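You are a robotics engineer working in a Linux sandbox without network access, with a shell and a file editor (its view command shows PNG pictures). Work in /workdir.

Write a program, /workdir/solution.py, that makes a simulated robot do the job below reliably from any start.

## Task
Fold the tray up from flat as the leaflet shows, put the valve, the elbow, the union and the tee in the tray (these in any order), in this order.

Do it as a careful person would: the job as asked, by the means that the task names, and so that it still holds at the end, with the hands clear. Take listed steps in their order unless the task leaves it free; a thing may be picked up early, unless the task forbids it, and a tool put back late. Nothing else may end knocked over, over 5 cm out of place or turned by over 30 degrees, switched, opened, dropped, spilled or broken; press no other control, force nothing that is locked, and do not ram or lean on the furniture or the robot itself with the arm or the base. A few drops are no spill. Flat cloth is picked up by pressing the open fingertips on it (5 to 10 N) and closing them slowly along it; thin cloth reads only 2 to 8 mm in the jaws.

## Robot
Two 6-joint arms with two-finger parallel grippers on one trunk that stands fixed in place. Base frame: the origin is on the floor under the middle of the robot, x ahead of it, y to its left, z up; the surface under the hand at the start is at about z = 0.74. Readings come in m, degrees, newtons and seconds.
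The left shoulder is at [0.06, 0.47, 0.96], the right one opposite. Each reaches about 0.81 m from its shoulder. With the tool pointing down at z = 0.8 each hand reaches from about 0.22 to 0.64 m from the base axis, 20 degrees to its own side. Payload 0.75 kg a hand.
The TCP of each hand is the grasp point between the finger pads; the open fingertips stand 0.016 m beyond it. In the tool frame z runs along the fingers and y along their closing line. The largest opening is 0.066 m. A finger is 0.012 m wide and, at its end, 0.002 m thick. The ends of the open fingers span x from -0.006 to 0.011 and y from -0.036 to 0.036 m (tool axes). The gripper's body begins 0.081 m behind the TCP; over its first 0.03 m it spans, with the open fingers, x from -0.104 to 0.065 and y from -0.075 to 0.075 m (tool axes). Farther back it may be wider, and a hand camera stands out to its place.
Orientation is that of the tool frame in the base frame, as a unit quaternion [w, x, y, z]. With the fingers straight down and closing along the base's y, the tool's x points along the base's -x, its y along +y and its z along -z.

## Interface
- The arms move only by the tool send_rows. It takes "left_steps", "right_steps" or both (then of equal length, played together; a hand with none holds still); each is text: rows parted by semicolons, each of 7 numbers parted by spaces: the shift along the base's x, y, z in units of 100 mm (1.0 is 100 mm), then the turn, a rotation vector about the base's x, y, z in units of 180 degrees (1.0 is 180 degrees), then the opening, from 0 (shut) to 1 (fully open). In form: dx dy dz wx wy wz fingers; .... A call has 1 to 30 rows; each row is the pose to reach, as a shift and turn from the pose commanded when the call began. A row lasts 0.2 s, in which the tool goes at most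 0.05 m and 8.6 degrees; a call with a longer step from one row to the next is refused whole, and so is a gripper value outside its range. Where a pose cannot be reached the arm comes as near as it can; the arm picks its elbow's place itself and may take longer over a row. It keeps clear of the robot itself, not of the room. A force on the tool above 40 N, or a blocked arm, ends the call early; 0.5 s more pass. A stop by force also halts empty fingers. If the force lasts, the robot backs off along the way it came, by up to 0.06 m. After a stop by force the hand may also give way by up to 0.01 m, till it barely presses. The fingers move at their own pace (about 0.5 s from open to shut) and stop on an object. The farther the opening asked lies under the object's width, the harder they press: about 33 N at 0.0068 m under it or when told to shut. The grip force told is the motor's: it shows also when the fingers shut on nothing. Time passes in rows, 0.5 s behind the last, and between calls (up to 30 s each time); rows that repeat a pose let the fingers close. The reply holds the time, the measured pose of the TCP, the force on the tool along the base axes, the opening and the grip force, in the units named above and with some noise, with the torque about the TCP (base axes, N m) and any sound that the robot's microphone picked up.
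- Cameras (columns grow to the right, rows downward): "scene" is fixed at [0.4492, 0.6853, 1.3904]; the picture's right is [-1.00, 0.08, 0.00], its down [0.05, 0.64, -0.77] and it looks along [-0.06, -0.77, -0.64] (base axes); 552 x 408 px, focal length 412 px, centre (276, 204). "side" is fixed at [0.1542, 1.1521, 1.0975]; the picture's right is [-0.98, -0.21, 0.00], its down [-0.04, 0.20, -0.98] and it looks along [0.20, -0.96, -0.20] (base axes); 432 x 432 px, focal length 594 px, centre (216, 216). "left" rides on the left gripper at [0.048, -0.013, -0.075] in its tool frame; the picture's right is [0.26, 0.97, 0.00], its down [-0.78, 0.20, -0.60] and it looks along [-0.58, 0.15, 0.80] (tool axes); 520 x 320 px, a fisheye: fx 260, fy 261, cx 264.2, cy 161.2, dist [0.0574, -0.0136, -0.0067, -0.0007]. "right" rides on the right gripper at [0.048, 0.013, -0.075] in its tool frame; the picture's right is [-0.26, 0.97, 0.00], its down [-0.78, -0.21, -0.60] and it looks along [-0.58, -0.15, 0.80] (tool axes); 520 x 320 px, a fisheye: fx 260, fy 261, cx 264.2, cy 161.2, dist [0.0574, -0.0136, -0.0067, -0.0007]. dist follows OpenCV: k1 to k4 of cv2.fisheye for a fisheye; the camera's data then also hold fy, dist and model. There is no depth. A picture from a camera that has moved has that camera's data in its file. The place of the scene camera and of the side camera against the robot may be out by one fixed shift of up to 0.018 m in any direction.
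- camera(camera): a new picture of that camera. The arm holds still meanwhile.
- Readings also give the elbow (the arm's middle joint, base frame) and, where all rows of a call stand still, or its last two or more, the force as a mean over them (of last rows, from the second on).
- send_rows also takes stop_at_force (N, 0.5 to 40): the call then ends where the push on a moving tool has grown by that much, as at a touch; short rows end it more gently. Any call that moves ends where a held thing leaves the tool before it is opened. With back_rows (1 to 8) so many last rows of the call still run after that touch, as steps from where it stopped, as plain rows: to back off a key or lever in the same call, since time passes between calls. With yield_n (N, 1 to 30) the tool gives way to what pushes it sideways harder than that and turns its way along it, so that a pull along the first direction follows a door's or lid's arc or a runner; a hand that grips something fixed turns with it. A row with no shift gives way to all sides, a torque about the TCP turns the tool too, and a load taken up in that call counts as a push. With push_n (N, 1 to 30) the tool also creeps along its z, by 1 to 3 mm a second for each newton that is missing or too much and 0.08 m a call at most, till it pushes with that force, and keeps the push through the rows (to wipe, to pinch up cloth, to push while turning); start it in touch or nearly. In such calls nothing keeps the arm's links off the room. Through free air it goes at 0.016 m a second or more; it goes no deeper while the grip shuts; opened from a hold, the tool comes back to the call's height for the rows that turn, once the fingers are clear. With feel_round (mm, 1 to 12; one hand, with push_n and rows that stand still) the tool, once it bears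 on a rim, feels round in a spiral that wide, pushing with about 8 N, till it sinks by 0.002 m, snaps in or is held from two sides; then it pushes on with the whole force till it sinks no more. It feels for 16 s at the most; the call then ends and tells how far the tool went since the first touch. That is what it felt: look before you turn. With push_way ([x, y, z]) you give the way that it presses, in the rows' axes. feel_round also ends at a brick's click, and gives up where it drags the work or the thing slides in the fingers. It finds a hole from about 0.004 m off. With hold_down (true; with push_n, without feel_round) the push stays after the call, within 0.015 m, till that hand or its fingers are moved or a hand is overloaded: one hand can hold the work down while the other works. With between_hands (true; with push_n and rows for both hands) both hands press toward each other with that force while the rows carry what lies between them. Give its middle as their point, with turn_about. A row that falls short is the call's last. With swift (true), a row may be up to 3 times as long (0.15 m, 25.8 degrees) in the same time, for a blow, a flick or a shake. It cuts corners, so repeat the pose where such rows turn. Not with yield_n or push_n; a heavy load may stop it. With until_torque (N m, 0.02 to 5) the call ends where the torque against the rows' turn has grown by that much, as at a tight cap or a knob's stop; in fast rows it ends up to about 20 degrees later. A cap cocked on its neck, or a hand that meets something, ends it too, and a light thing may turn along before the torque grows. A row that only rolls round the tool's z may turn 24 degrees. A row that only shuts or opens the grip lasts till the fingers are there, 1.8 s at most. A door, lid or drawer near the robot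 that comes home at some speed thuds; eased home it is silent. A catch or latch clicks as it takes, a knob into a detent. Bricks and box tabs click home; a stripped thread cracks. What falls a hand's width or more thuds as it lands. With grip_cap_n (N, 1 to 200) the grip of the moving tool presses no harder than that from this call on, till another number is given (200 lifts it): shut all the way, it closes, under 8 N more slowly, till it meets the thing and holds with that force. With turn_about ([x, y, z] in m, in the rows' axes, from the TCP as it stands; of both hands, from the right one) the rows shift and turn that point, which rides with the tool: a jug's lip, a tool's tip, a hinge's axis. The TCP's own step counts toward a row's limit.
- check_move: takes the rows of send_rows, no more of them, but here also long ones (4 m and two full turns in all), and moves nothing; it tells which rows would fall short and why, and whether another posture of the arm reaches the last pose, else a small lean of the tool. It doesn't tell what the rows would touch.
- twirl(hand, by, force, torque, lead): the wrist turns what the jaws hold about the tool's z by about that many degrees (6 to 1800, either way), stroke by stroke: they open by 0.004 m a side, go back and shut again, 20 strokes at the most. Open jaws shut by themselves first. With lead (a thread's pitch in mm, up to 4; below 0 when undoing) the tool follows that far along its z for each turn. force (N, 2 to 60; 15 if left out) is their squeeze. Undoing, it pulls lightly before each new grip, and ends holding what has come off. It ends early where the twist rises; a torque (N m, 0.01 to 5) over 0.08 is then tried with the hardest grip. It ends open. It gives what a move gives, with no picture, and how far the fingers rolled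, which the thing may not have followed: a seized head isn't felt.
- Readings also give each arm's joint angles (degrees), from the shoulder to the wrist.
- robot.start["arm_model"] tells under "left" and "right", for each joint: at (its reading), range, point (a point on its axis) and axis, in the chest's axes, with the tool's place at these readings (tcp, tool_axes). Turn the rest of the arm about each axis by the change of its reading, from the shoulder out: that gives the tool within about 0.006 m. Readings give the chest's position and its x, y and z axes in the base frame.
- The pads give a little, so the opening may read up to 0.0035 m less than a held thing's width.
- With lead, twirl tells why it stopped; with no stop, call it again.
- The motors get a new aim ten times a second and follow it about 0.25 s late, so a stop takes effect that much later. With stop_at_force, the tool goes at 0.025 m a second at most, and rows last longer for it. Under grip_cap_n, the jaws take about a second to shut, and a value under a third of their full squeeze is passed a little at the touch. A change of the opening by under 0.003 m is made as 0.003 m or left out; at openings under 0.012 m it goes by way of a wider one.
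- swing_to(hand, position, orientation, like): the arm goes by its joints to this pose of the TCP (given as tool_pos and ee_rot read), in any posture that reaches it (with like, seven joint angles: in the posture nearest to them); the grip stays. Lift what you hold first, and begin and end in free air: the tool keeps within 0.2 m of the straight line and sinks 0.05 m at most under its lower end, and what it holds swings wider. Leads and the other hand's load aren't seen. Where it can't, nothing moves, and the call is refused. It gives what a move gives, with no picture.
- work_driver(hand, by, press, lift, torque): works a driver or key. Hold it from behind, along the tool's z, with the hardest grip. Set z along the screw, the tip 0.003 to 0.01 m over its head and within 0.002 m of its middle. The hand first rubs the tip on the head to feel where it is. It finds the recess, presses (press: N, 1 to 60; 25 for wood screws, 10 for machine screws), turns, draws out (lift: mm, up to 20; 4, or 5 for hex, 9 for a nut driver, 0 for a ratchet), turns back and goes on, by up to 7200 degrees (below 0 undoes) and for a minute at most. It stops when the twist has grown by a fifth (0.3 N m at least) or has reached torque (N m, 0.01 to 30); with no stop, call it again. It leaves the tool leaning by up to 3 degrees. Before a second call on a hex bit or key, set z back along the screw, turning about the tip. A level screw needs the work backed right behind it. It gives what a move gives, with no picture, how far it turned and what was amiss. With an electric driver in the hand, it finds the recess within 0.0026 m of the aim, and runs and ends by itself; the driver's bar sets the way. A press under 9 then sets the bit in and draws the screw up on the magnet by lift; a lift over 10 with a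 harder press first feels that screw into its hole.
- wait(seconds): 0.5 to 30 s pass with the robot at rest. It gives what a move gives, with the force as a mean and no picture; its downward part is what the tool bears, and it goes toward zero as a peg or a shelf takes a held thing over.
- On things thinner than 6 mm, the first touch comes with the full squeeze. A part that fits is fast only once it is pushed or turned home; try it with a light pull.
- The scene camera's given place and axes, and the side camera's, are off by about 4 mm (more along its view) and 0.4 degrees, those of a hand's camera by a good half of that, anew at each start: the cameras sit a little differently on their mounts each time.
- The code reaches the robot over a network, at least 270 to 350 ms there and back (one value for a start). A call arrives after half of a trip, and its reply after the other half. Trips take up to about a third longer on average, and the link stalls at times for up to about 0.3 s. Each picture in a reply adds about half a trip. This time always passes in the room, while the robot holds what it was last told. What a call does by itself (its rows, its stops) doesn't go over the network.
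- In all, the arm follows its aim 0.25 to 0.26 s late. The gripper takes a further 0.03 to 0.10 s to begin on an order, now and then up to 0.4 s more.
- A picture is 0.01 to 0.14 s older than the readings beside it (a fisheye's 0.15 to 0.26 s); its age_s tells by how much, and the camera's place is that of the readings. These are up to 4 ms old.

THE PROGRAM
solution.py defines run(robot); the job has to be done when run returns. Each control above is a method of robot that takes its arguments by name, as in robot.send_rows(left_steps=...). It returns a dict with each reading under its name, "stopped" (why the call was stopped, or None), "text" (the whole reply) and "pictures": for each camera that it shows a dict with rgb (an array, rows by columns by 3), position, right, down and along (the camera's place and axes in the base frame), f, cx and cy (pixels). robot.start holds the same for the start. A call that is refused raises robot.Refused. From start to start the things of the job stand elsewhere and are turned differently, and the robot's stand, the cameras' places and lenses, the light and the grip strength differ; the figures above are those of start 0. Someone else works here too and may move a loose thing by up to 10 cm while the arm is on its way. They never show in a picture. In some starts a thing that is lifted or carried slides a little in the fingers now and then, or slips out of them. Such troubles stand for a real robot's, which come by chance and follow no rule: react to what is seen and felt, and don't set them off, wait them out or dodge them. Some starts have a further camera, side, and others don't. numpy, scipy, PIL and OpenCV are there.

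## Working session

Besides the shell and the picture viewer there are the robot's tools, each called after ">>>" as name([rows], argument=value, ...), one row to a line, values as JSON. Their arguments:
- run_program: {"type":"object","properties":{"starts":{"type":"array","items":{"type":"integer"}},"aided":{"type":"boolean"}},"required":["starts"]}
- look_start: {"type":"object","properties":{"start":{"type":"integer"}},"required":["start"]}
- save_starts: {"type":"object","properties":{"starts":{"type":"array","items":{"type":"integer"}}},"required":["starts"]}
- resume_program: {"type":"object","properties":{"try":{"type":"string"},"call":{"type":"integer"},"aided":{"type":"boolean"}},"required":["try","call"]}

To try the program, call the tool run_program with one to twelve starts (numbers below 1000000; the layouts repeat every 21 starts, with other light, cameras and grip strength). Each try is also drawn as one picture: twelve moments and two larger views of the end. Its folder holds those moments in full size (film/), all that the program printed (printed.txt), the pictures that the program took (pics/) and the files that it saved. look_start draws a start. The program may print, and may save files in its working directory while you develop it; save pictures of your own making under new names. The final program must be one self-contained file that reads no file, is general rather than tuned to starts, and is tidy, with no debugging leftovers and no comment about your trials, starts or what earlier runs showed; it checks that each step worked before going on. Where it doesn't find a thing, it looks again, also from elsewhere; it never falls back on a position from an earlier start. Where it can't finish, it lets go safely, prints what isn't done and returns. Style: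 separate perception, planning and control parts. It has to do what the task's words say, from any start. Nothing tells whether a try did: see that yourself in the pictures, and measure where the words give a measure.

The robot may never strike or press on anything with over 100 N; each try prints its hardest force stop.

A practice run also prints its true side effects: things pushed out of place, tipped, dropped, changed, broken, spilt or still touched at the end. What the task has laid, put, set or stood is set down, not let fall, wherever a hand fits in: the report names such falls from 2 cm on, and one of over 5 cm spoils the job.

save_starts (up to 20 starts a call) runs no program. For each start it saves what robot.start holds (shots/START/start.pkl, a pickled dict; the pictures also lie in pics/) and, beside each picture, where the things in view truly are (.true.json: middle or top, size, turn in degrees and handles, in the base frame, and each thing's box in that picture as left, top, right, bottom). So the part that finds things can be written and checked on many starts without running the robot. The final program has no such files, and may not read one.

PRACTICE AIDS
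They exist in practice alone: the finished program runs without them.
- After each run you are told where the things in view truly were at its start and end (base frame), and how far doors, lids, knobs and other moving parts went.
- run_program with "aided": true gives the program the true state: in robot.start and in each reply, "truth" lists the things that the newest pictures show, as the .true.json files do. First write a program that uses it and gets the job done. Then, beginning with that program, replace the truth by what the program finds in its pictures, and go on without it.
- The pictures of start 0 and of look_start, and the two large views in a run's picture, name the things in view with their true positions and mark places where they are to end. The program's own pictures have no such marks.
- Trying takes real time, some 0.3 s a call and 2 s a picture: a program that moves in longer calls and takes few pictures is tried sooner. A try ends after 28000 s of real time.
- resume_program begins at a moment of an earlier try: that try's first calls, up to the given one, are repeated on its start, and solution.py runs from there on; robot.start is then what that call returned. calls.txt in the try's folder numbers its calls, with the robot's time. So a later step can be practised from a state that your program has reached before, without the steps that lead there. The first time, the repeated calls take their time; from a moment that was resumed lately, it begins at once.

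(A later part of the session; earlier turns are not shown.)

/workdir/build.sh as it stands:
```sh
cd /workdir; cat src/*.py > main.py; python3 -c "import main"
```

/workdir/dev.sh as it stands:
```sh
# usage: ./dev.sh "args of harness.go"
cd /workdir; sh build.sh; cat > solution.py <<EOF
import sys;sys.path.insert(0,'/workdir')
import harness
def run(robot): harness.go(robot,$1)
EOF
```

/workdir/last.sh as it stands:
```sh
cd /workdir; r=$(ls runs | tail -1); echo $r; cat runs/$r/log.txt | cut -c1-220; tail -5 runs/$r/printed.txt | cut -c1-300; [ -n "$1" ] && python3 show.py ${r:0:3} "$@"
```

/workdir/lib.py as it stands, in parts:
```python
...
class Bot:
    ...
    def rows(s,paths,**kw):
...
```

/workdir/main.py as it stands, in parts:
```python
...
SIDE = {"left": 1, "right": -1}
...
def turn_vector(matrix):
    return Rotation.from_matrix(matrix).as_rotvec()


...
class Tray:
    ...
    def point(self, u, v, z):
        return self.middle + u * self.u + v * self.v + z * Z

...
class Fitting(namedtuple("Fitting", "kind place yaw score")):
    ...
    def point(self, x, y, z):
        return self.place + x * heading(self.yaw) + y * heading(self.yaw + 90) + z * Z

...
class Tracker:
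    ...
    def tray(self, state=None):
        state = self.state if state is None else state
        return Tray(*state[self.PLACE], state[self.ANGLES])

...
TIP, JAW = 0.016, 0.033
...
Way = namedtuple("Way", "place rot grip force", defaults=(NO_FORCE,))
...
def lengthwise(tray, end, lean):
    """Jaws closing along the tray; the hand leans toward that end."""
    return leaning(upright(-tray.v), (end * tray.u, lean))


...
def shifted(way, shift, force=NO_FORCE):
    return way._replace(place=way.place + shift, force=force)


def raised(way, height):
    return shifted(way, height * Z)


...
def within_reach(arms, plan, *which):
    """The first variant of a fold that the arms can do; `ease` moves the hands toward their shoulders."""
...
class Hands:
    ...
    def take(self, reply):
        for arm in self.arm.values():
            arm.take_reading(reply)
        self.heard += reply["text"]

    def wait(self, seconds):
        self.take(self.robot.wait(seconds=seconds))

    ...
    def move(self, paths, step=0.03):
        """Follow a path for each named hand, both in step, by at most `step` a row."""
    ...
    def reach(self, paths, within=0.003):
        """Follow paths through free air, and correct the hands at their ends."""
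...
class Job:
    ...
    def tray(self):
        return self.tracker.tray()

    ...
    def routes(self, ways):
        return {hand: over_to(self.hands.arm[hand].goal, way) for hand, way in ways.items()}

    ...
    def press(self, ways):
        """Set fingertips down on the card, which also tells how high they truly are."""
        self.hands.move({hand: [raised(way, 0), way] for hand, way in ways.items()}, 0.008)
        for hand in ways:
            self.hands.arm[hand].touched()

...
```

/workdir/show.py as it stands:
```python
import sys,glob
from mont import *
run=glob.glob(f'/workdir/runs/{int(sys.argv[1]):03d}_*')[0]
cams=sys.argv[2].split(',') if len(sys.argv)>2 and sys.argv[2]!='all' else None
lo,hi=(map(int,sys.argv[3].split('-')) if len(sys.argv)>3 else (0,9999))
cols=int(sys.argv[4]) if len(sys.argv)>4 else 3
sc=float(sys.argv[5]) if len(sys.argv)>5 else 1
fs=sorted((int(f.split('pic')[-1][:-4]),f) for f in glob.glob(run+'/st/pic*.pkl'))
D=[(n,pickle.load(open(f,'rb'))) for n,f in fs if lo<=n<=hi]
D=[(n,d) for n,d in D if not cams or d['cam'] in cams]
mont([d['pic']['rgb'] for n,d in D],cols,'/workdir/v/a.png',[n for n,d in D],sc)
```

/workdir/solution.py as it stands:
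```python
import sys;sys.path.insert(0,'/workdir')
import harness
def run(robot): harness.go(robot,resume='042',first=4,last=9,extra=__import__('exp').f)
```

```bash
cd /workdir; cat src/5_job.py exp.py; ./last.sh | tail -60
```

```text
# ======================================================================================
# The job
# ======================================================================================

def flap(end):
    return [("outer", end), ("top", end), ("inner", end)]


class Job:
    def __init__(self, robot):
        self.hands, self.tracker = Hands(robot), Tracker()
        self.table_edge = 0.25

    @property
    def tray(self):
        return self.tracker.tray()

    # ---------------------------------------------------------------- looking

    def views(self, *cameras):
        views = [self.hands.picture(camera) for camera in cameras]
        for view in views:
            self.tracker.aim(view)
            view.learn_colours()
        return views

    def fit(self, views):
        good = self.tracker.update(views)
        for hand, arm in self.hands.arm.items():
            arm.offsets = self.tracker.joint_offsets(hand).copy()
        return good

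    def routes(self, ways):
        return {hand: over_to(self.hands.arm[hand].goal, way) for hand, way in ways.items()}

    def find_blank(self):
        for hand in SIDE:
            self.hands.anchor(hand)
        self.hands.move({hand: [survey_pose(end, 0.40, 0.25, 1.0)] for hand, end in SIDE.items()})
        views = self.views("left", "right", "scene")
        self.tracker.search(views, np.arange(0.28, 0.58, 0.015), np.arange(-0.27, 0.27, 0.015), np.arange(-90, 90, 5), 0.016)
        print("found", self.fit(views))

    def look(self, hinges=(), options=(), sigma=6):
        self.hands.move(self.routes({hand: lookout(self.tray, end) for hand, end in SIDE.items()}))
        self.tracker.loosen()
        views = self.views("left", "right")
        if hinges:
            self.tracker.choose_angles(views, hinges, options, sigma)
        if not self.fit(views):
            print("lost")

    # ---------------------------------------------------------------- folding

    def press(self, ways):
        """Set fingertips down on the card, which also tells how high they truly are."""
        self.hands.move({hand: [raised(way, 0), way] for hand, way in ways.items()}, 0.008)
        for hand in ways:
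            self.hands.arm[hand].touched()

    def place_blank(self):
        goal = work_place(self.table_edge)
        for _ in range(3):
            tray = self.tray
            if norm(tray.middle - goal.middle) < 0.015 and abs(tray.yaw - goal.yaw) < 4:
                return
            paths = {hand: slide_path(arm, tray, goal) for hand, arm in self.hands.arm.items()}
            self.hands.reach(self.routes({hand: raised(path[0], 0.015) for hand, path in paths.items()}))
            self.press({hand: path[0] for hand, path in paths.items()})
            self.hands.move({hand: path + [raised(path[-1], 0), raised(path[-1], 0.02)] for hand, path in paths.items()}, 0.006)
            self.tracker.expect_place([*goal.middle[:2], goal.yaw])
            self.look()

    def perform(self, plan, *which):
        fold = within_reach(self.hands.arm, plan, self.tray, *which)
        hands, hold = self.hands, fold.hold
        hands.reach(self.routes({fold.holder: raised(hold, 0.015), fold.worker: fold.ready}))
        self.press({fold.holder: hold._replace(force=-12 * Z)})
        hands.move({fold.holder: [hold]}, 0.012)
        for stroke in fold.strokes:
            hands.move({fold.worker: stroke.path}, stroke.step)
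            if stroke.firm:
                hands.bear_on(fold.worker, stroke.dwell)
            elif stroke.dwell:
                hands.wait(stroke.dwell)
        hands.move({fold.holder: [raised(hold, 0), raised(hold, 0.025)]}, step=0.008)

    def crease_wall(self, side):
        self.perform(crease_wall, side)
        self.look([("wall", side)], [[angle] for angle in range(0, 41, 5)])

    def raise_wall(self, side):
        self.perform(raise_wall, side)
        for end in HAND:
            self.tracker.expect_angle(("ear", end, side), -10, 10)
        self.look([("wall", side)], [[angle] for angle in range(0, 111, 5)])

    def fold_ear(self, end, side):
        self.perform(fold_ear, end, side)
        self.look([("ear", end, side)], [[82]] + [[angle] for angle in range(-45, 46, 10)])

    def crease_flap(self, end):
        self.perform(crease_flap, end)
        self.look(flap(end), [[a, b, b] for a in (0, 10) for b in range(0, 25, 4)])

    def raise_flap(self, end):
        self.perform(raise_flap, end)
        self.look(flap(end), [[a, b, b] for a in range(0, 91, 10) for b in range(0, 41, 8)])

    def roll_flap(self, end):
        self.perform(roll_flap, end)
        self.look(flap(end), [[90, 90, 90]] + [[a, b, b] for a in range(30, 91, 10) for b in range(0, 71, 10)])

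    def steps(self):
        return [self.find_blank, self.place_blank, lambda: self.crease_wall(1), lambda: self.crease_wall(-1),
                lambda: self.raise_wall(1), lambda: self.raise_wall(-1), lambda: (self.fold_ear(1, 1), self.fold_ear(1, -1)), lambda: (self.fold_ear(-1, 1), self.fold_ear(-1, -1)),
                lambda: self.crease_flap(1), lambda: self.raise_flap(1), lambda: self.roll_flap(1), lambda: self.crease_flap(-1), lambda: self.raise_flap(-1), lambda: self.roll_flap(-1)]


def run(robot):
    for step in Job(robot).steps():
        step()
from main import *
def f(job,P):
    H=job.hands;end=1
    fold=within_reach(H.arm,roll_flap,job.tray,end);hold=fold.hold;W=fold.worker;tray=job.tray;A=H.arm[W]
    H.reach(job.routes({fold.holder: raised(hold, 0.015), fold.worker: fold.ready}))
    job.press({fold.holder: hold._replace(force=-12 * Z)});H.move({fold.holder:[hold]},0.012)
    s=fold.strokes
    for k in s[:3]:H.move({W:k.path},k.step)
    def pinch(z,w,down): return Way(tray.point(end*0.105,0,z+TIP),lengthwise(tray,end,0),w/66,-down*Z)
    def go(*ways,**k):
        H.move({W:list(ways)},0.005,**k);print('    open',A.opening,P.last[W+'_finger_force'])
        if 'click' in H.heard: print('CLICK');return True
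    def seq():
        yield go(shifted(pinch(0.036,26,3),-0.005*tray.u,-3*Z))
        yield go(pinch(0.036,17,3))
        yield go(pinch(0.035,17,7))
        H.wait(15)
        yield go(pinch(0.035,17,7))
        yield go(pinch(0.034,24,0),shifted(pinch(0.024,28,0),-0.004*tray.u),shifted(pinch(0.017,28,0),-0.005*tray.u))
        yield go(pinch(0.017,12,0),pinch(0.017,0,0))
        yield go(*[pinch(0.017,7,0)]*4)
        yield go(pinch(0.016,7,8))
        yield go(*[pinch(0.013,0,0)]*3,pinch(0.012,0,16))
        H.wait(5)
        yield go(pinch(0.012,0,16))
    for r in seq():
        if r:break
    go(raised(A.goal,0))
    go(*[A.goal._replace(grip=0.6,force=NO_FORCE)]*3)
    go(raised(A.goal,0.07))
    if P.tray().angle['outer',end]<80:return
    top=fingertip_at(tray.point(end*0.105,0,0.061),crosswise(tray,end,0))
    H.reach({W:[raised(top,0.02)]})
    for F in (5,12,20,26):
        if go(top._replace(force=-F*Z)):break
    go(raised(top,0.04))
[144] r e=[-1  2 -1]/0.3 d4 l e=[2 2 1]/0.2 d2 (419 -5 11.5) W 86 84 E 86 90 86 89 L 0 19 4 R 0 0? -0?
[145] r e=[-1  2  0]/0.3 d4 F=[-1  1 20] (419 -5 11.5) W 86 84 E 86 90 86 89 L 0 19 4 R 0 0? -0?
[146] r e=[-1  2  0]/0.4 d4 F=[ 0  1 29] (419 -5 11.5) W 86 84 E 86 90 86 89 L 0 19 4 R 0 0? -0?
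[147] l e=[ 1 -3 -4]/0.9 d2 F=[ 3 -1  0] (419 -5 11.5) W 86 84 E 86 90 86 89 L 10 34 11 R 0 0? -0?
[148] l e=[-5 -2  0]/0.3 d2 (419 -5 11.5) W 86 84 E 86 90 86 89 L 17 33 12 R 0 0? -0?
[149] l e=[ 3 -3 -5]/1.7 d2 F=[ 8 -5 -7] (419 -4 11.5) W 86 84 E 90 90 86 89 L 90 7 -5 R 0 0? -0?
[151] l e=[1 4 2]/0.9 d2 (419 -5 11.5) W 86 84 E 86 90? 86 89 L 50 16 -0 R 0 0 -0?
[152] r e=[-2  1 -1]/0.3 d4 (419 -4 11.5) W 86 84 E 86 90? 86 89 L 50 16 -0 R 0 0 -0?
[153] l e=[2 3 2]/0.9 d2 r e=[0 2 0]/0.5 d4 (419 -4 11.0) W 86? 84? E 86 90 86 89 L 50 16 -0 R 0 0 -0
[155] FIT True 275 285 (421 -5 11.3) W 87 85 E 84 85 83 84 L 51 10 5 R 0 -0 0 
      true (419 -4 11.0) W 86? 84? E 86 90 86 89 L 50 16 -0 R 0 0 -0
== step 10 at call 155 t=447.1
[156] r e=[0 1 0]/0.2 d4 l e=[-1  1  3]/0.3 d2 (419 -4 11.5) W 86 84 E 86 90 86 89 L 50? 16 -0 R 0 0 -0?
[157] r e=[0 1 0]/0.3 d4 F=[ 0  1 19] (419 -4 11.5) W 86 84 E 86 90 86 89 L 50? 16 -0 R 0 0 -0?
[158] r e=[0 1 0]/0.3 d4 F=[ 2  4 27] (419 -4 11.5) W 86 84 E 86 90 86 89 L 50? 16 -0 R 0 0 -0?
[159] l e=[-2  2  3]/0.3 d2 F=[ 2 -1 -1] (419 -4 11.5) W 86 84 E 87 90 86 89 L 71 22 2 R 0 0? -0?
[160] l e=[0 2 1]/0.2 d2 F=[ 4 -1  3] (419 -5 11.5) W 86 84 E 90 90 86 89 L 90 68 11 R 0 0? -0?
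[161] l e=[0 2 2]/0.7 d2 F=[ 4 -1  4] (419 -5 11.5) W 86 86 E 89 90 86 89 L 88 98 19 R 0 0? -0?
   !! 162 stopped in row 6 (left hand): the held thing left the tool; the commanded pose is now the measured one
[163] l e=[0 2 3]/0.8 d2 F=[ 3 -2 -1] (420 -4 11.5) W 86 86 E 90 90 86 89 L 89 98 46 R 0 0? -0?
    open 0.0259 3.1
   !! 164 stopped in row 2 (left hand): the held thing left the tool; the commanded pose is now the measured one
[165] l e=[-3  2  6]/0.8 d2 F=[-2  0 -2] (420 -5 11.5 t1) W 86 86 E 90 90 86 89 L 89 97 64 R 1 0? -0?
    open 0.0166 5.8
[166] l e=[-1  3  4]/0.8 d2 F=[ 0 -1  4] (421 -4 11.5) W 86 86 E 90 90 86 89 L 89 98 63 R 1 0? -0?
    open 0.0166 5.6
[168] l e=[-1  3  4]/0.6 d2 F=[ 0 -1  6] (421 -4 11.5) W 86 86 E 90 90 86 89 L 89 98 63 R 1 0? -0?
    open 0.0166 5.7
[169] l e=[-6  9 18]/2.2 d2 F=[ 5 -1  4] (427 -8 11.0) W 86 86 E 90 90 86 89 L 89 94 50 R 1 0? -0?
    open 0.0282 1.3
[170] l e=[-7  7 17]/2.2 d2 F=[-2  0  0] (426 -10 11.5) W 86 86 E 90 90 86 89 L 89 87 78 R 0 0? -0?
    open 0.0157 32.9
[171] l e=[-7  7 17]/2.2 d2 F=[-2  1  0] (426 -10 11.5) W 86 86 E 90 90 86 89 L 89 86 79 R 0 0? -0?
    open 0.0155 33.2
[172] l e=[-7  7 18]/2.3 d2 F=[ 1  0 18] (426 -10 11.5) W 86 86 E 90 90 86 89 L 89 86 80 R 0 0? -0?
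    open 0.0154 33.0
[173] l e=[-10  10  22]/3.4 d2 F=[-5  2 27] (429 -13 11.5) W 86 86 E 90 90 86 89 L 89 77 93 R 0 0? -0?
    open 0.013 33.1
[175] l e=[-10  10  22]/3.4 d2 F=[-4  2 27] (429 -13 11.5) W 86 86 E 90 90 86 89 L 89 76 94 R 0 0? -0?
    open 0.0128 33.3
[176] l e=[-10  10  24]/3.2 d2 F=[ 3 -1  2] (430 -14 11.0) W 86 86 E 90 90 86 89 L 89 73 100 R 0 0? -0?
    open 0.0115 30.9
[177] l e=[-10  11  24]/3.3 d2 F=[1 0 0] (430 -14 11.0) W 86 86 E 90 90 86 89 L 89 72 102 R 0 0? -0?
    open 0.039 0.0
[178] l e=[-5  7 14]/1.8 d2 F=[ 0  0 -1] (430 -14 11.0) W 86 86 E 90 90 86 89 L 89 72 102 R 0 0? -0?
    open 0.039 0.0
[179] l e=[-7  7 22]/1.4 d2 F=[ 1 -1  0] (430 -14 11.0) W 86 86 E 90 90 86 89 L 89 72 102 R 0 0? -0?
[180] l e=[-2  3  2]/0.5 d2 (430 -14 11.0) W 86 86 E 90 90 86 89 L 89 72 102 R 0 0? -0?
[181] l e=[-3  1  2]/0.1 d2 (430 -14 11.0) W 86 86 E 90 90 86 89 L 89 72 102 R 0 0? -0?
[182] l e=[-3  0  3]/0.4 d2 (430 -14 11.0) W 86 86 E 90 90 86 89 L 89 72 102 R 0 0? -0?
[183] l e=[ 2 -2 -2]/1.3 d2 F=[ 1 -1  0] (430 -14 11.0) W 86 86 E 90 90 86 89 L 89 72 102 R 0 0? -0?
    open 0.0 23.8
[184] l e=[  5  -5 -11]/2.3 d2 F=[1 0 0] (430 -14 11.0) W 86 86 E 90 90 86 89 L 89 72 102 R 0 0? -0?
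    open 0.0 24.1
[185] l e=[ 12  -9 -23]/3.8 d2 F=[0 0 0] (430 -14 11.0) W 86 86 E 90 90 86 89 L 89 72 102 R 0 0? -0?
    open 0.0 24.6
[186] l e=[ 16 -11 -30]/5.2 d2 F=[0 0 1] (430 -14 11.0) W 86 86 E 90 90 86 89 L 89 72 102 R 0 0? -0?
    open 0.0 23.9
[187] l e=[-4  1  7]/0.6 d2 F=[-1  0 -2] (430 -14 11.0) W 86 86 E 90 90 86 89 L 89 72 102 R 0 0? -0?
    open 0.0 23.6
```

```bash
cd /workdir; ls runs/049*/; sed -n '155,175p' runs/049*/calls.txt | cut -c1-420
```

```text
calls.txt
film
film.png
log.txt
pics
printed.txt
solution.py
st
155 448.0 s camera
156 453.1 s send_rows
157 454.9 s send_rows
158 456.1 s send_rows
159 458.2 s send_rows
160 460.9 s send_rows
161 463.1 s send_rows
162 465.7 s send_rows
163 466.8 s send_rows
164 468.7 s send_rows
165 469.8 s send_rows
166 471.0 s send_rows
167 486.8 s wait
168 487.9 s send_rows
169 490.3 s send_rows
170 492.6 s send_rows
171 494.2 s send_rows
172 495.9 s send_rows
173 499.3 s send_rows
174 505.2 s wait
175 506.3 s send_rows
```

```bash
cd /workdir; cat src/1_see.py
```

```text
# ======================================================================================
# Perception: cameras
# ======================================================================================

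class View:
    """One picture, with the camera's place as it was reported."""

    def __init__(self, name, picture, arm=None):
        self.name, self.rgb = name, picture["rgb"]
        self.reported = (np.array(picture["position"], float), nearest_rotation(
            np.column_stack([picture["right"], picture["down"], picture["along"]])))
        self.place, self.rot = self.reported
        self.dist = picture["dist"] if picture.get("model") == "fisheye" else None
        self.focal = np.array([picture["f"], picture.get("fy", picture["f"])])
        self.centre = np.array([picture["cx"], picture["cy"]]) - 0.5
        self.mount = arm.chain.forward(arm.read)[:3:2] if arm else None
        colour = self.rgb.astype(np.float32) + 4
        self.warmth = np.log(colour[..., 0] / colour[..., 2])
        self.light = colour.mean(axis=2)
        self.dark = 0.3 * np.percentile(self.light, 90)

    def spread(self, angle):
        """The fisheye's image radius for a ray at this angle to its axis."""
        return angle * np.polyval(np.r_[self.dist[::-1], 1], angle ** 2)

    def project(self, points):
        local = (points - self.place) @ self.rot
        if self.dist is None:
            return self.centre + self.focal * local[..., :2] / np.maximum(local[..., 2:], 1e-3)
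        radius = norm(local[..., :2]) + 1e-12
        angle = np.minimum(np.arctan2(radius, local[..., 2]), 1.5)
        return self.centre + self.focal * local[..., :2] * (self.spread(angle) / radius)[..., None]

    def sample(self, image, pixels, fill=np.nan, order=1):
        return map_coordinates(image, [pixels[..., 1], pixels[..., 0]], order=order, cval=fill)

    def learn_colours(self):
        """Take the warmth of the bare table from where the picture shows the table's plane."""
        x, y = np.meshgrid(np.arange(0.3, 0.64, 0.01), np.arange(-0.5, 0.5, 0.01))
        pixels = self.project(np.stack([x, y, 0 * x + TABLE], axis=-1))
        warmth = self.sample(self.warmth, pixels)[self.sample(self.light, pixels) > 1.5 * self.dark]
        self.table = np.percentile(warmth, 25) if len(warmth) > 50 else 0.05
        self.cardness = (self.warmth - self.table) / CARD_WARMTH
        self.card = (self.cardness > 0.6) & (self.cardness < 1.9) & (self.light > 0.6 * self.dark)
        self.bare = (self.cardness < 0.45) & (self.light > self.dark)
        self.evidence = self.card.astype(np.float32) - self.bare


CARD_WARMTH = 0.45


# ======================================================================================
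# Perception: the tray
# ======================================================================================

def silhouette_mask(view, rim):
    mask = np.zeros(view.light.shape, np.uint8)
    for face in (0.5, -0.5):
        pixels = np.round(view.project(rim.points + face * CARD * rim.normal) * 8).astype(np.int32)
        for panel in np.unique(rim.panel):
            cv2.fillPoly(mask, [pixels[rim.panel == panel]], 1, shift=3)
    return mask


def silhouette(view, tray):
    """The rim points on the tray's outline: indices, card faces, pixels and outward normals."""
    rim = tray.rim()
    sight = view.place - rim.points
    face = np.sign((sight * rim.normal).sum(1)) * np.where((sight * rim.outward).sum(1) > 0, -0.5, 0.5)
    lift = CARD * face[:, None] * rim.normal
    pixels = view.project(rim.points + lift)
    along = view.project(rim.points + lift + 0.001 * np.cross(rim.normal, rim.outward)) - pixels
    normals = unit(along[:, ::-1] * [1, -1])
    inner = view.project(rim.points - lift - CARD * rim.outward)
    normals *= np.sign(((pixels - inner) * normals).sum(1))[:, None]
    mask = silhouette_mask(view, rim).astype(np.float32)
    free = rim.plain.copy()
    for distance in (2.5, 5):
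        free &= view.sample(mask, pixels + distance * normals, fill=1) < 0.3
    return np.flatnonzero(free), face[free], pixels[free], normals[free]


def find_edges(view, pixels, normals, reach):
    """Along each normal, the nearest step from card to bare table, and whether there is one."""
    steps = np.arange(-reach - 5, reach + 5.1, 0.5)
    lines = pixels[:, None] + steps[:, None] * normals[:, None]

    def mean_over(values, first, last):
        return sum(np.roll(values, -k, axis=1) for k in range(first, last)) / (last - first)

    card = mean_over(view.sample(view.card.astype(np.float32), lines, 0), -10, -4)
    bare = mean_over(view.sample(view.bare.astype(np.float32), lines, 0), 4, 10)
    level = view.sample(np.clip(view.cardness, 0, 1), lines, 0)
    drop = mean_over(level, -4, 0) - mean_over(level, 1, 5)
    score = np.where(np.minimum(card, bare) > 0.75, drop, 0) - 0.006 * np.abs(steps)
    score[:, :10] = score[:, -10:] = -1
    rows, best = np.arange(len(pixels)), score.argmax(axis=1)
    before, peak, after = (drop[rows, best + k] for k in (-1, 0, 1))
    shift = np.clip(0.25 * (after - before) / np.maximum(2 * peak - before - after, 0.02), -0.5, 0.5)
    return steps[best] + shift, score[rows, best] > 0.15


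def outline_scores(view, tray, places, gap):
    """How well the tray's outline fits the picture at each of many places (x, y, yaw)."""
    rim = tray.rim()
    if any(abs(angle) > 20 for angle in tray.angle.values()):
        chosen = silhouette(view, tray)[0][::2]
    else:
        chosen = np.flatnonzero(rim.plain & (np.abs(tray.local(rim.points + 0.004 * rim.outward)[:, :2])
                                             > [0.232, 0.115]).any(axis=1))[::2]
    points = rim.points[chosen]
    out = unit(np.cross(view.place - points, np.cross(rim.normal, rim.outward)[chosen]))
    out *= np.sign((out * rim.outward[chosen]).sum(1))[:, None]
    level = np.abs(rim.normal[chosen, 2:]) > 0.94
    out = np.where(level, rim.outward[chosen], out)
    u, v = heading(places[:, 2:] + 90), heading(places[:, 2:])
    middles = np.column_stack([places[:, :2], np.full(len(places), TABLE)])
    found = []
    for way in (-1, 1):
        local = tray.local(points + way * gap * out)
        world = middles[:, None] + local[:, :1] * u[:, None] + local[:, 1:2] * v[:, None] + local[:, 2:] * Z
        found.append(-way * view.sample(view.evidence, view.project(world), 0, order=0))
    return np.minimum(*found).sum(axis=1)


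class Tracker:
    """Kalman filter for the tray's place and hinges, and for the errors of arms and cameras."""

    PLACE, ANGLES = slice(0, 3), slice(3, 15)
    CAMERA = {"left": slice(15, 27), "right": slice(27, 39), "scene": slice(39, 45)}
    ARM_SIGMA = np.r_[np.radians([0.5, 0.5, 0.5, 1.5, 1.5, 3]), [0.002] * 3, [0.005] * 3]
    SCENE_SIGMA = np.r_[[0.012] * 3, [0.01] * 3]
    WOBBLE = np.r_[[0.001] * 3, [0.005] * 3]
    PIXEL_SIGMA = 2.0

    def __init__(self):
        self.state = np.zeros(45)
        self.state[self.PLACE] = 0.42, 0, 0
        self.cov = np.diag(np.r_[0.1, 0.1, 30, [0.3] * 12, self.ARM_SIGMA, self.ARM_SIGMA,
                                 self.SCENE_SIGMA] ** 2)

    def tray(self, state=None):
        state = self.state if state is None else state
        return Tray(*state[self.PLACE], state[self.ANGLES])

    def joint_offsets(self, hand):
        return self.state[self.CAMERA[hand]][:6]

    def reset(self, index, value, sigma):
        self.cov[index, :] = self.cov[:, index] = 0
        self.state[index], self.cov[index, index] = value, sigma ** 2

    def expect_place(self, place, shift=0.012, yaw=4.0):
        for index, sigma in enumerate((shift, shift, yaw)):
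            self.reset(index, place[index], sigma)

    def expect_angle(self, hinge, angle, sigma):
        self.reset(self.ANGLES.start + HINGES.index(hinge), angle, sigma)

    def loosen(self, shift=0.008, yaw=3.0, angle=1.0):
        """Allow for the tray having been handled since it was last seen."""
        self.cov[:9, :9] += np.diag(np.r_[shift, shift, yaw, [angle] * 6] ** 2)

    def aim(self, view, state=None):
        """Give the view the camera pose that the state holds to be true."""
        state = self.state if state is None else state
        place, rot = view.reported
        errors = state[self.CAMERA[view.name]]
        place, rot = place + rot @ errors[-6:-3], rot @ turn(errors[-3:])
        if view.mount:
            tcp, jacobian = view.mount
            twist = jacobian @ errors[:6] + (state[45:] if len(state) > 45 else 0)
            place, rot = tcp + twist[:3] + turn(twist[3:]) @ (place - tcp), turn(twist[3:]) @ rot
        view.place, view.rot = place, rot

    def search(self, views, xs, ys, yaws, gap):
        """Put the tray at the place on the grid where its outline fits the views best."""
        places = np.stack(np.meshgrid(xs, ys, yaws), axis=-1).reshape(-1, 3)
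        scores = sum(outline_scores(view, self.tray(), places, gap) for view in views)
        self.expect_place(places[scores.argmax()])

    def choose_angles(self, views, hinges, options, sigma):
        """Set some hinges to the option whose silhouette covers the most card and the least table."""
        scores = []
        for option in options:
            tray = self.tray()
            tray.angle.update(zip(hinges, option))
            scores.append(sum((view.evidence * silhouette_mask(view, tray.rim())).sum() for view in views))
        for hinge, angle in zip(hinges, options[int(np.argmax(scores))]):
            self.expect_angle(hinge, angle, sigma)

    def linearise(self, view, state, reach):
        """The outline's distances from the picture's edges, and their slopes over the state."""
        self.aim(view, state[0])
        chosen, face, pixels, normals = silhouette(view, self.tray(state[0]))
        if not len(chosen):
            return np.zeros(0), np.zeros((0, len(state[0]))), 0
        distance, found = find_edges(view, pixels, normals, reach)
        open_view = sum(np.abs(view.sample(view.evidence, pixels + way * normals, 0)) for way in (-5, 5)) > 1.8
        chosen, face, normals = chosen[found], face[found, None], normals[found]

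        def along_normals(trial, points):
            self.aim(view, trial)
            return (view.project(points) * normals).sum(1)

        def outline(trial):
            rim = self.tray(trial).rim()
            return rim.points[chosen] + CARD * face * rim.normal[chosen]

        points = outline(state[0])
        base, slopes = along_normals(state[0], points), np.zeros((len(chosen), len(state[0])))
        for index in np.r_[:15, self.CAMERA[view.name], 45:51]:
            trial = state[0].copy()
            trial[index] += 1e-5
            slopes[:, index] = (along_normals(trial, outline(trial) if index < 15 else points) - base) / 1e-5
        return distance[found], slopes, open_view.sum()

    def update(self, views):
        """Fit the views, and keep the result if it explains the edges in them. Tells if it did."""
        size = len(self.state)
        prior = np.r_[self.state, np.zeros(6 * len(views))]
        information = np.diag(np.r_[np.zeros(size), np.tile(self.WOBBLE ** -2, len(views))])
        information[:size, :size] = np.linalg.inv(self.cov)
        state = prior.copy()
        for reach in (26, 18, 12, 7, 4, 3):
            distances, slopes, visible = [], [], 0
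            for number, view in enumerate(views):
                own = np.r_[:size, size + 6 * number:size + 6 * number + 6]
                distance, slope, count = self.linearise(view, [state[own]], reach)
                slopes.append(np.zeros((len(distance), len(state))))
                slopes[-1][:, own] = slope
                distances.append(distance)
                visible += count
            distances, slopes, step = np.concatenate(distances), np.vstack(slopes), np.zeros(len(state))
            for scale in (reach / 2, reach / 3, reach / 4):
                scale = max(scale, 1.0)
                weight = 1 / (1 + ((distances - slopes @ step) / scale) ** 2) / max(scale, self.PIXEL_SIGMA) ** 2
                hessian = information + slopes.T @ (slopes * weight[:, None])
                step = np.linalg.solve(hessian, slopes.T @ (weight * distances) - information @ (state - prior))
            state = state + step
        self.matched, self.visible = (np.abs(distances - slopes @ step) < 2).sum(), visible
        good = self.matched >= max(30, 0.7 * visible)
        if good:
            self.state, self.cov = state[:size], np.linalg.inv(hessian)[:size, :size]
        for number, view in enumerate(views):
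            self.aim(view, np.r_[state[:size], state[size + 6 * number:][:6]] if good else None)
        return good
```

```bash
cd /workdir; cat > exp.py <<'EOF'
from main import *
def f(job,P):
    H=job.hands;end=1
    fold=within_reach(H.arm,roll_flap,job.tray,end);hold=fold.hold;W=fold.worker;tray=job.tray;A=H.arm[W]
    H.reach(job.routes({fold.holder: raised(hold, 0.015), fold.worker: fold.ready}))
    job.press({fold.holder: hold._replace(force=-12 * Z)});H.move({fold.holder:[hold]},0.012)
    s=fold.strokes
    for k in s[:3]:H.move({W:k.path},k.step)
    def pinch(z,w,down): return Way(tray.point(end*0.105,0,z+TIP),lengthwise(tray,end,0),w/66,-down*Z)
    def show(tag):
        r=P.last
        print(tag,*[f"{h} {r[h+'_tool_pos']} F {r[h+'_wrist_force']} sent {np.round(H.arm[h].sent[0],4)} open {r[h+'_opening']}" for h in SIDE],sep='\n    ')
    show('before')
    orig=P.r.send_rows
    class Stop(Exception):pass
    def send(rows):
        steps={}
        for hand,poses in rows.items():
            place,rot=H.arm[hand].sent
            steps[hand+"_steps"]=";".join(" ".join(f"{value:.5f}" for value in np.r_[10*(p-place),turn_vector(r@rot.T)/np.pi,grip]) for p,r,grip in poses)
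            for p in poses:print('   row',np.round(p[0],4),p[2])
            H.arm[hand].sent=poses[-1][:2]
        reply=P.send_rows(**steps);H.take(reply)
        print(reply['text'])
    H.send=send
    H.move({W:[shifted(pinch(0.036,26,3),-0.005*tray.u,-3*Z)]},0.005);show('after stop')
    P.wait(seconds=1);show('wait')
    P.send_rows(left_steps='0 0 0 0 0 0 0.6;'*4+'0 0 0 0 0 0 0.6');show('zero row')
    P.send_rows(left_steps='0 0 0.4 0 0 0 0.6;0 0 0.7 0 0 0 0.6;0 0 0.7 0 0 0 0.6',right_steps='0 0 0.4 0 0 0 0;0 0 0.7 0 0 0 0;0 0 0.7 0 0 0 0');show('up 70')
    r=P.last
    for h in SIDE:
        p=np.array(r[h+'_tool_pos']);P.swing_to(hand=h,position=(p+[0,0,0.05]).tolist(),orientation=r[h+'_ee_rot']);print(h,'asked',p+[0,0,0.05]);show('swing')
EOF
sh dev.sh "resume='049',first=10,last=0,extra=__import__('exp').f"
```

```text
(no output)
```

>>> resume_program(try="049", call=155, aided=true)

```text
refused: try: one of 038_start0, 039_start0, 040_start0, 041_start0, 042_start0, 043_start0, 044_start0, 045_start0, 046_start0, 047_start0, 048_start0, 049_start0
```

```bash
cd /workdir; ./last.sh | tail -70
```

```text
[133] r e=[0 1 0]/0.3 d4 F=[ 0  2 19] (419 -2 11.0) W 86 84 E 86 90 86 89 L 0 0 -0 R 0 0? -0?
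[134] r e=[0 1 0]/0.4 d4 F=[ 2  4 27] (419 -2 11.0) W 86 84 E 86 90 86 89 L 0 0 -0 R 0 0? -0?
[135] l e=[-1  1  1]/0.6 d2 F=[16 -2 10] (419 -3 11.5) W 86 84 E 86 90 86 89 L 0 0 -0 R 0 0? -0?
[137] l e=[ 4  2 -1]/0.8 d2 F=[ 8 -1  6] (419 -5 11.5) W 86 84 E 86 90 86 89 L -0 40 17 R 0 0? -0?
[139] l e=[-1  2  3]/0.4 d2 (419 -5 11.5) W 86 84 E 86 90 86 89 L 0 19 4 R 0 0? -0?
[140] r e=[-1  2 -2]/0.2 d4 (419 -5 11.5) W 86 84 E 86 90 86 89 L 0 19 4 R 0 0? -0?
[141] l e=[1 3 4]/1.0 d2 r e=[1 1 0]/0.6 d4 (419 -5 11.0) W 86? 84? E 86 90 86 89 L 0 19 4 R 0 0 -0
[143] FIT True 255 254 (421 -5 11.2) W 87 85 E 84 85 83 84 L 1 11 11 R 0 -0 0 
      true (419 -5 11.0) W 86? 84? E 86 90 86 89 L 0 19 4 R 0 0 -0
== step 9 at call 143 t=411.1
[144] r e=[-1  2 -1]/0.3 d4 l e=[2 2 1]/0.2 d2 (419 -5 11.5) W 86 84 E 86 90 86 89 L 0 19 4 R 0 0? -0?
[145] r e=[-1  2  0]/0.3 d4 F=[-1  1 20] (419 -5 11.5) W 86 84 E 86 90 86 89 L 0 19 4 R 0 0? -0?
[146] r e=[-1  2  0]/0.4 d4 F=[ 0  1 29] (419 -5 11.5) W 86 84 E 86 90 86 89 L 0 19 4 R 0 0? -0?
[147] l e=[ 1 -3 -4]/0.9 d2 F=[ 3 -1  0] (419 -5 11.5) W 86 84 E 86 90 86 89 L 10 34 11 R 0 0? -0?
[148] l e=[-5 -2  0]/0.3 d2 (419 -5 11.5) W 86 84 E 86 90 86 89 L 17 33 12 R 0 0? -0?
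[149] l e=[ 3 -3 -5]/1.7 d2 F=[ 8 -5 -7] (419 -4 11.5) W 86 84 E 90 90 86 89 L 90 7 -5 R 0 0? -0?
[151] l e=[1 4 2]/0.9 d2 (419 -5 11.5) W 86 84 E 86 90? 86 89 L 50 16 -0 R 0 0 -0?
[152] r e=[-2  1 -1]/0.3 d4 (419 -4 11.5) W 86 84 E 86 90? 86 89 L 50 16 -0 R 0 0 -0?
[153] l e=[2 3 2]/0.9 d2 r e=[0 2 0]/0.5 d4 (419 -4 11.0) W 86? 84? E 86 90 86 89 L 50 16 -0 R 0 0 -0
[155] FIT True 275 285 (421 -5 11.3) W 87 85 E 84 85 83 84 L 51 10 5 R 0 -0 0 
      true (419 -4 11.0) W 86? 84? E 86 90 86 89 L 50 16 -0 R 0 0 -0
== step 10 at call 155 t=447.1
[156] r e=[0 1 0]/0.2 d4 l e=[-1  1  3]/0.3 d2 (419 -4 11.5) W 86 84 E 86 90 86 89 L 50? 16 -0 R 0 0 -0?
[157] r e=[0 1 0]/0.3 d4 F=[ 0  1 19] (419 -4 11.5) W 86 84 E 86 90 86 89 L 50? 16 -0 R 0 0 -0?
[158] r e=[0 1 0]/0.3 d4 F=[ 2  4 27] (419 -4 11.5) W 86 84 E 86 90 86 89 L 50? 16 -0 R 0 0 -0?
[159] l e=[-2  2  3]/0.3 d2 F=[ 2 -1 -1] (419 -4 11.5) W 86 84 E 87 90 86 89 L 71 22 2 R 0 0? -0?
[160] l e=[0 2 1]/0.2 d2 F=[ 4 -1  3] (419 -5 11.5) W 86 84 E 90 90 86 89 L 90 68 11 R 0 0? -0?
[161] l e=[0 2 2]/0.7 d2 F=[ 4 -1  4] (419 -5 11.5) W 86 86 E 89 90 86 89 L 88 98 19 R 0 0? -0?
   !! 162 stopped in row 6 (left hand): the held thing left the tool; the commanded pose is now the measured one
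[163] l e=[0 2 3]/0.8 d2 F=[ 3 -2 -1] (420 -4 11.5) W 86 86 E 90 90 86 89 L 89 98 46 R 0 0? -0?
    open 0.0259 3.1
   !! 164 stopped in row 2 (left hand): the held thing left the tool; the commanded pose is now the measured one
[165] l e=[-3  2  6]/0.8 d2 F=[-2  0 -2] (420 -5 11.5 t1) W 86 86 E 90 90 86 89 L 89 97 64 R 1 0? -0?
    open 0.0166 5.8
[166] l e=[-1  3  4]/0.8 d2 F=[ 0 -1  4] (421 -4 11.5) W 86 86 E 90 90 86 89 L 89 98 63 R 1 0? -0?
    open 0.0166 5.6
[168] l e=[-1  3  4]/0.6 d2 F=[ 0 -1  6] (421 -4 11.5) W 86 86 E 90 90 86 89 L 89 98 63 R 1 0? -0?
    open 0.0166 5.7
[169] l e=[-6  9 18]/2.2 d2 F=[ 5 -1  4] (427 -8 11.0) W 86 86 E 90 90 86 89 L 89 94 50 R 1 0? -0?
    open 0.0282 1.3
[170] l e=[-7  7 17]/2.2 d2 F=[-2  0  0] (426 -10 11.5) W 86 86 E 90 90 86 89 L 89 87 78 R 0 0? -0?
    open 0.0157 32.9
[171] l e=[-7  7 17]/2.2 d2 F=[-2  1  0] (426 -10 11.5) W 86 86 E 90 90 86 89 L 89 86 79 R 0 0? -0?
    open 0.0155 33.2
[172] l e=[-7  7 18]/2.3 d2 F=[ 1  0 18] (426 -10 11.5) W 86 86 E 90 90 86 89 L 89 86 80 R 0 0? -0?
    open 0.0154 33.0
[173] l e=[-10  10  22]/3.4 d2 F=[-5  2 27] (429 -13 11.5) W 86 86 E 90 90 86 89 L 89 77 93 R 0 0? -0?
    open 0.013 33.1
[175] l e=[-10  10  22]/3.4 d2 F=[-4  2 27] (429 -13 11.5) W 86 86 E 90 90 86 89 L 89 76 94 R 0 0? -0?
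    open 0.0128 33.3
[176] l e=[-10  10  24]/3.2 d2 F=[ 3 -1  2] (430 -14 11.0) W 86 86 E 90 90 86 89 L 89 73 100 R 0 0? -0?
    open 0.0115 30.9
[177] l e=[-10  11  24]/3.3 d2 F=[1 0 0] (430 -14 11.0) W 86 86 E 90 90 86 89 L 89 72 102 R 0 0? -0?
    open 0.039 0.0
[178] l e=[-5  7 14]/1.8 d2 F=[ 0  0 -1] (430 -14 11.0) W 86 86 E 90 90 86 89 L 89 72 102 R 0 0? -0?
    open 0.039 0.0
[179] l e=[-7  7 22]/1.4 d2 F=[ 1 -1  0] (430 -14 11.0) W 86 86 E 90 90 86 89 L 89 72 102 R 0 0? -0?
[180] l e=[-2  3  2]/0.5 d2 (430 -14 11.0) W 86 86 E 90 90 86 89 L 89 72 102 R 0 0? -0?
[181] l e=[-3  1  2]/0.1 d2 (430 -14 11.0) W 86 86 E 90 90 86 89 L 89 72 102 R 0 0? -0?
[182] l e=[-3  0  3]/0.4 d2 (430 -14 11.0) W 86 86 E 90 90 86 89 L 89 72 102 R 0 0? -0?
[183] l e=[ 2 -2 -2]/1.3 d2 F=[ 1 -1  0] (430 -14 11.0) W 86 86 E 90 90 86 89 L 89 72 102 R 0 0? -0?
    open 0.0 23.8
[184] l e=[  5  -5 -11]/2.3 d2 F=[1 0 0] (430 -14 11.0) W 86 86 E 90 90 86 89 L 89 72 102 R 0 0? -0?
    open 0.0 24.1
[185] l e=[ 12  -9 -23]/3.8 d2 F=[0 0 0] (430 -14 11.0) W 86 86 E 90 90 86 89 L 89 72 102 R 0 0? -0?
    open 0.0 24.6
[186] l e=[ 16 -11 -30]/5.2 d2 F=[0 0 1] (430 -14 11.0) W 86 86 E 90 90 86 89 L 89 72 102 R 0 0? -0?
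    open 0.0 23.9
[187] l e=[-4  1  7]/0.6 d2 F=[-1  0 -2] (430 -14 11.0) W 86 86 E 90 90 86 89 L 89 72 102 R 0 0? -0?
    open 0.0 23.6
```

>>> resume_program(try="049_start0", call=155, aided=true)

```text
start 0: the program ran to its end; ended at 474 s after 13 calls; force stops 0; side effects: none; picture: runs/050_start0/film.png
truly, at the start (base frame, m): tray middle [0.347, -0.01, 0.741], turned 78.0 degrees; valve middle [0.398, 0.339, 0.763], turned 95.0 degrees; tray inside top [0.344, -0.009, 0.743], turned 78.0 degrees; elbow middle [0.296, -0.331, 0.752], turned -92.0 degrees; union middle [0.54, 0.269, 0.761], turned 174.0 degrees; tee middle [0.375, -0.342, 0.752], turned 66.0 degrees; tray right outer wall middle [0.375, 0.125, 0.741], turned to 0.0 degrees (shut 90.0, open 0.0); tray right wall top middle [0.382, 0.156, 0.741], turned to 0.0 degrees (shut 90.0, open 0.0); tray right back ear middle [0.278, 0.144, 0.741], turned to 0.0 degrees (shut 90.0, open 0.0); tray right inner wall middle [0.388, 0.188, 0.741], turned to 0.0 degrees (shut 90.0, open 0.0); tray back wall middle [0.249, 0.01, 0.741], turned to -0.0 degrees (shut 90.0, open 0.0); tray right front ear middle [0.472, 0.104, 0.741], turned to 0.0 degrees (shut 90.0, open 0.0); tray front wall middle [0.446, -0.03, 0.741], turned to 0.0 degrees (shut 90.0, open 0.0); tray left outer wall middle [0.32, -0.145, 0.741], turned to 0.0 degrees (shut 90.0, open 0.0); tray left wall top middle [0.313, -0.176, 0.741], turned to 0.0 degrees (shut 90.0, open 0.0); tray left inner wall middle [0.307, -0.208, 0.741], turned to 0.0 degrees (shut 90.0, open 0.0)
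truly, at the end (base frame, m): tray middle [0.412, -0.012, 0.741], turned 99.0 degrees; valve middle [0.398, 0.339, 0.763], turned 95.0 degrees; tray inside top [0.408, -0.013, 0.743], turned 99.0 degrees; elbow middle [0.296, -0.331, 0.752], turned -92.0 degrees; union middle [0.54, 0.269, 0.761], turned 174.0 degrees; tee middle [0.375, -0.342, 0.752], turned 66.0 degrees; tray left back ear middle [0.389, -0.123, 0.771], turned to 88.8 degrees (shut 90.0, open 0.0); tray right inner wall middle [0.392, 0.109, 0.814], turned to 24.5 degrees (shut 90.0, open 0.0); tray back wall middle [0.34, -0.024, 0.771], turned to 86.1 degrees (shut 90.0, open 0.0); tray left front ear middle [0.471, -0.111, 0.771], turned to 86.1 degrees (shut 90.0, open 0.0); tray right wall top middle [0.389, 0.129, 0.79], turned to 56.6 degrees (shut 90.0, open 0.0); tray left outer wall middle [0.435, -0.148, 0.742], turned to 0.1 degrees (shut 90.0, open 0.0); tray right back ear middle [0.354, 0.085, 0.771], turned to 88.7 degrees (shut 90.0, open 0.0); tray right outer wall middle [0.391, 0.112, 0.764], turned to 51.3 degrees (shut 90.0, open 0.0); tray right front ear middle [0.435, 0.1, 0.771], turned to 85.7 degrees (shut 90.0, open 0.0); tray front wall middle [0.485, 0.0, 0.771], turned to 86.3 degrees (shut 90.0, open 0.0)
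truly, parts that move: tray right outer wall turns from 90 (shut) to 0 (open) degrees: 0 at the start, 0 to 90.5 on the way, 51.3 at the end; tray right wall top turns from 90 (shut) to 0 (open) degrees: 0 at the start, 0 to 98.5 on the way, 56.6 at the end; tray right back ear turns from 90 (shut) to 0 (open) degrees: 0 at the start, -72.8 to 152.1 on the way, 88.7 at the end; tray right inner wall turns from 90 (shut) to 0 (open) degrees: 0 at the start, -5.4 to 49.2 on the way, 24.5 at the end; tray back wall turns from 90 (shut) to 0 (open) degrees: -0 at the start, -0 to 159.3 on the way, 86.1 at the end; tray right front ear turns from 90 (shut) to 0 (open) degrees: 0 at the start, -69.1 to 144.2 on the way, 85.7 at the end; tray front wall turns from 90 (shut) to 0 (open) degrees: 0 at the start, 0 to 157.8 on the way, 86.3 at the end; tray left outer wall turns from 90 (shut) to 0 (open) degrees: 0 at the start, 0 to 0.5 on the way, 0.1 at the end
```

```bash
cd /workdir; ./last.sh | tail -70
```

```text
050_start0
== step 10 at call 155 t=448.0
[156] r e=[-1  2  0]/0.3 d4 l e=[-1  1  3]/0.4 d2 (419 -4 11.5) W 86 84 E 86 90 86 89 L 50? 16 -0 R 0 0 -0?
[157] l e=[ 1  0 -1]/0.4 d2 (419 -4 11.5) W 86 84 E 86 90 86 89 L 50? 16 -0 R 0 0 -0?
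[158] r e=[-2  0  0]/0.2 d4 F=[-2  0 19] (419 -4 11.5) W 86 84 E 86? 90 86 89 L 50 16 -0 R 0 0 -0?
[159] r e=[-2  0  0]/0.1 d4 F=[-1  1 28] (419 -4 11.5) W 86 84 E 86? 90 86 89 L 50 16 -0 R 0 0 -0?
[160] l e=[-1  0 -1]/0.5 d2 F=[ 3 -2  1] (419 -4 11.5) W 86 84 E 87 90 86 89 L 71 22 2 R 0 0? -0?
[161] l e=[ 1  1 -2]/0.4 d2 F=[ 4 -2  3] (419 -4 11.5) W 86 84 E 90 90 86 89 L 90 72 11 R 0 0? -0?
[162] l e=[0 1 0]/0.4 d2 F=[ 2 -1  4] (419 -4 11.5) W 86 86 E 90 90 86 89 L 88 98 22 R 0 0? -0?
before
    left [0.4007, 0.0887, 0.792] F [-1.3, 2.0, 3.9] sent [0.402  0.0851 0.7953] open 0.0488
    right [0.4298, -0.0489, 0.7583] F [1.6, -1.4, 30.2] sent [ 0.4127 -0.0625  0.724 ] open 0.0
   row [0.4021 0.0857 0.7953] 0.692534928651839
   row [0.4022 0.0862 0.7954] 0.6328158217093499
   row [0.4023 0.0867 0.7955] 0.5730967147668609
   row [0.4024 0.0872 0.7955] 0.5133776078243719
   row [0.4024 0.0878 0.7955] 0.4536585008818829
   row [0.4025 0.0883 0.7956] 0.3939393939393939
time: 466.1
left_tool_pos: [0.4, 0.0916, 0.7904]
left_ee_rot: [0.006, -0.08, 0.997, 0.007]
left_wrist_force: [-3.2, 2.0, 3.5]
left_wrist_torque: [-0.1, 0.03, 0.0]
left_opening: 0.0254
left_finger_force: 1.9
left_joint angles: [48.4, 43.1, 0.0, 76.5, -1.0, 60.6, 58.1]
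left_elbow: [0.225, 0.2841, 1.1379]
right_tool_pos: [0.4298, -0.0489, 0.7583]
right_ee_rot: [-0.018, -0.084, 0.981, 0.176]
right_wrist_force: [0.3, -1.1, 28.3]
right_wrist_torque: [0.02, 0.11, -0.01]
right_opening: 0.0
right_finger_force: 25.6
right_joint angles: [42.7, 50.0, 0.0, 72.6, 23.2, 48.7, 18.7]
right_elbow: [0.2573, -0.2878, 1.1069]
left joints allow a turn about the tool's z of: [230.0, -110.0]
chest position: [-0.0004, -0.0, 0.9599]
chest axes: [[1.0, 0.0, 0.0004], [0.0, 1.0, 0.0], [-0.0004, 0.0, 1.0]]
[163] l e=[-1  1  0]/0.6 d2 F=[ 3 -3  4] (419 -4 11.5) W 86 86 E 90 90 86 89 L 89 98 49 R 0 0? -0?
after stop
    left [0.4, 0.0916, 0.7904] F [-3.2, 2.0, 3.5] sent [0.4025 0.0883 0.7956] open 0.0254
    right [0.4298, -0.0489, 0.7583] F [0.3, -1.1, 28.3] sent [ 0.4127 -0.0625  0.724 ] open 0.0
wait
    left [0.4001, 0.0915, 0.7904] F [-1.3, 2.7, 3.6] sent [0.4025 0.0883 0.7956] open 0.0254
    right [0.4298, -0.0489, 0.7583] F [0.6, -2.5, 28.8] sent [ 0.4127 -0.0625  0.724 ] open 0.0
zero row
    left [0.3998, 0.0916, 0.7899] F [-1.2, 1.5, 1.8] sent [0.4025 0.0883 0.7956] open 0.0395
    right [0.4298, -0.0489, 0.7583] F [0.3, -1.8, 29.3] sent [ 0.4127 -0.0625  0.724 ] open 0.0
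up 70
    left [0.3954, 0.0942, 0.8434] F [0.3, 0.6, -1.1] sent [0.4025 0.0883 0.7956] open 0.0394
    right [0.4091, -0.0686, 0.7733] F [2.3, 2.2, -1.8] sent [ 0.4127 -0.0625  0.724 ] open 0.0
left asked [0.3954 0.0942 0.8934]
swing
    left [0.3911, 0.0992, 0.8703] F [-0.2, -0.6, -1.6] sent [0.4025 0.0883 0.7956] open 0.0394
    right [0.4089, -0.0687, 0.7734] F [3.0, 2.3, -1.6] sent [ 0.4127 -0.0625  0.724 ] open 0.0
right asked [ 0.4091 -0.0686  0.8233]
swing
    left [0.3912, 0.0993, 0.8713] F [-0.2, 0.1, -1.3] sent [0.4025 0.0883 0.7956] open 0.0394
    right [0.401, -0.0744, 0.7994] F [0.2, 0.1, -1.8] sent [ 0.4127 -0.0625  0.724 ] open 0.0
```

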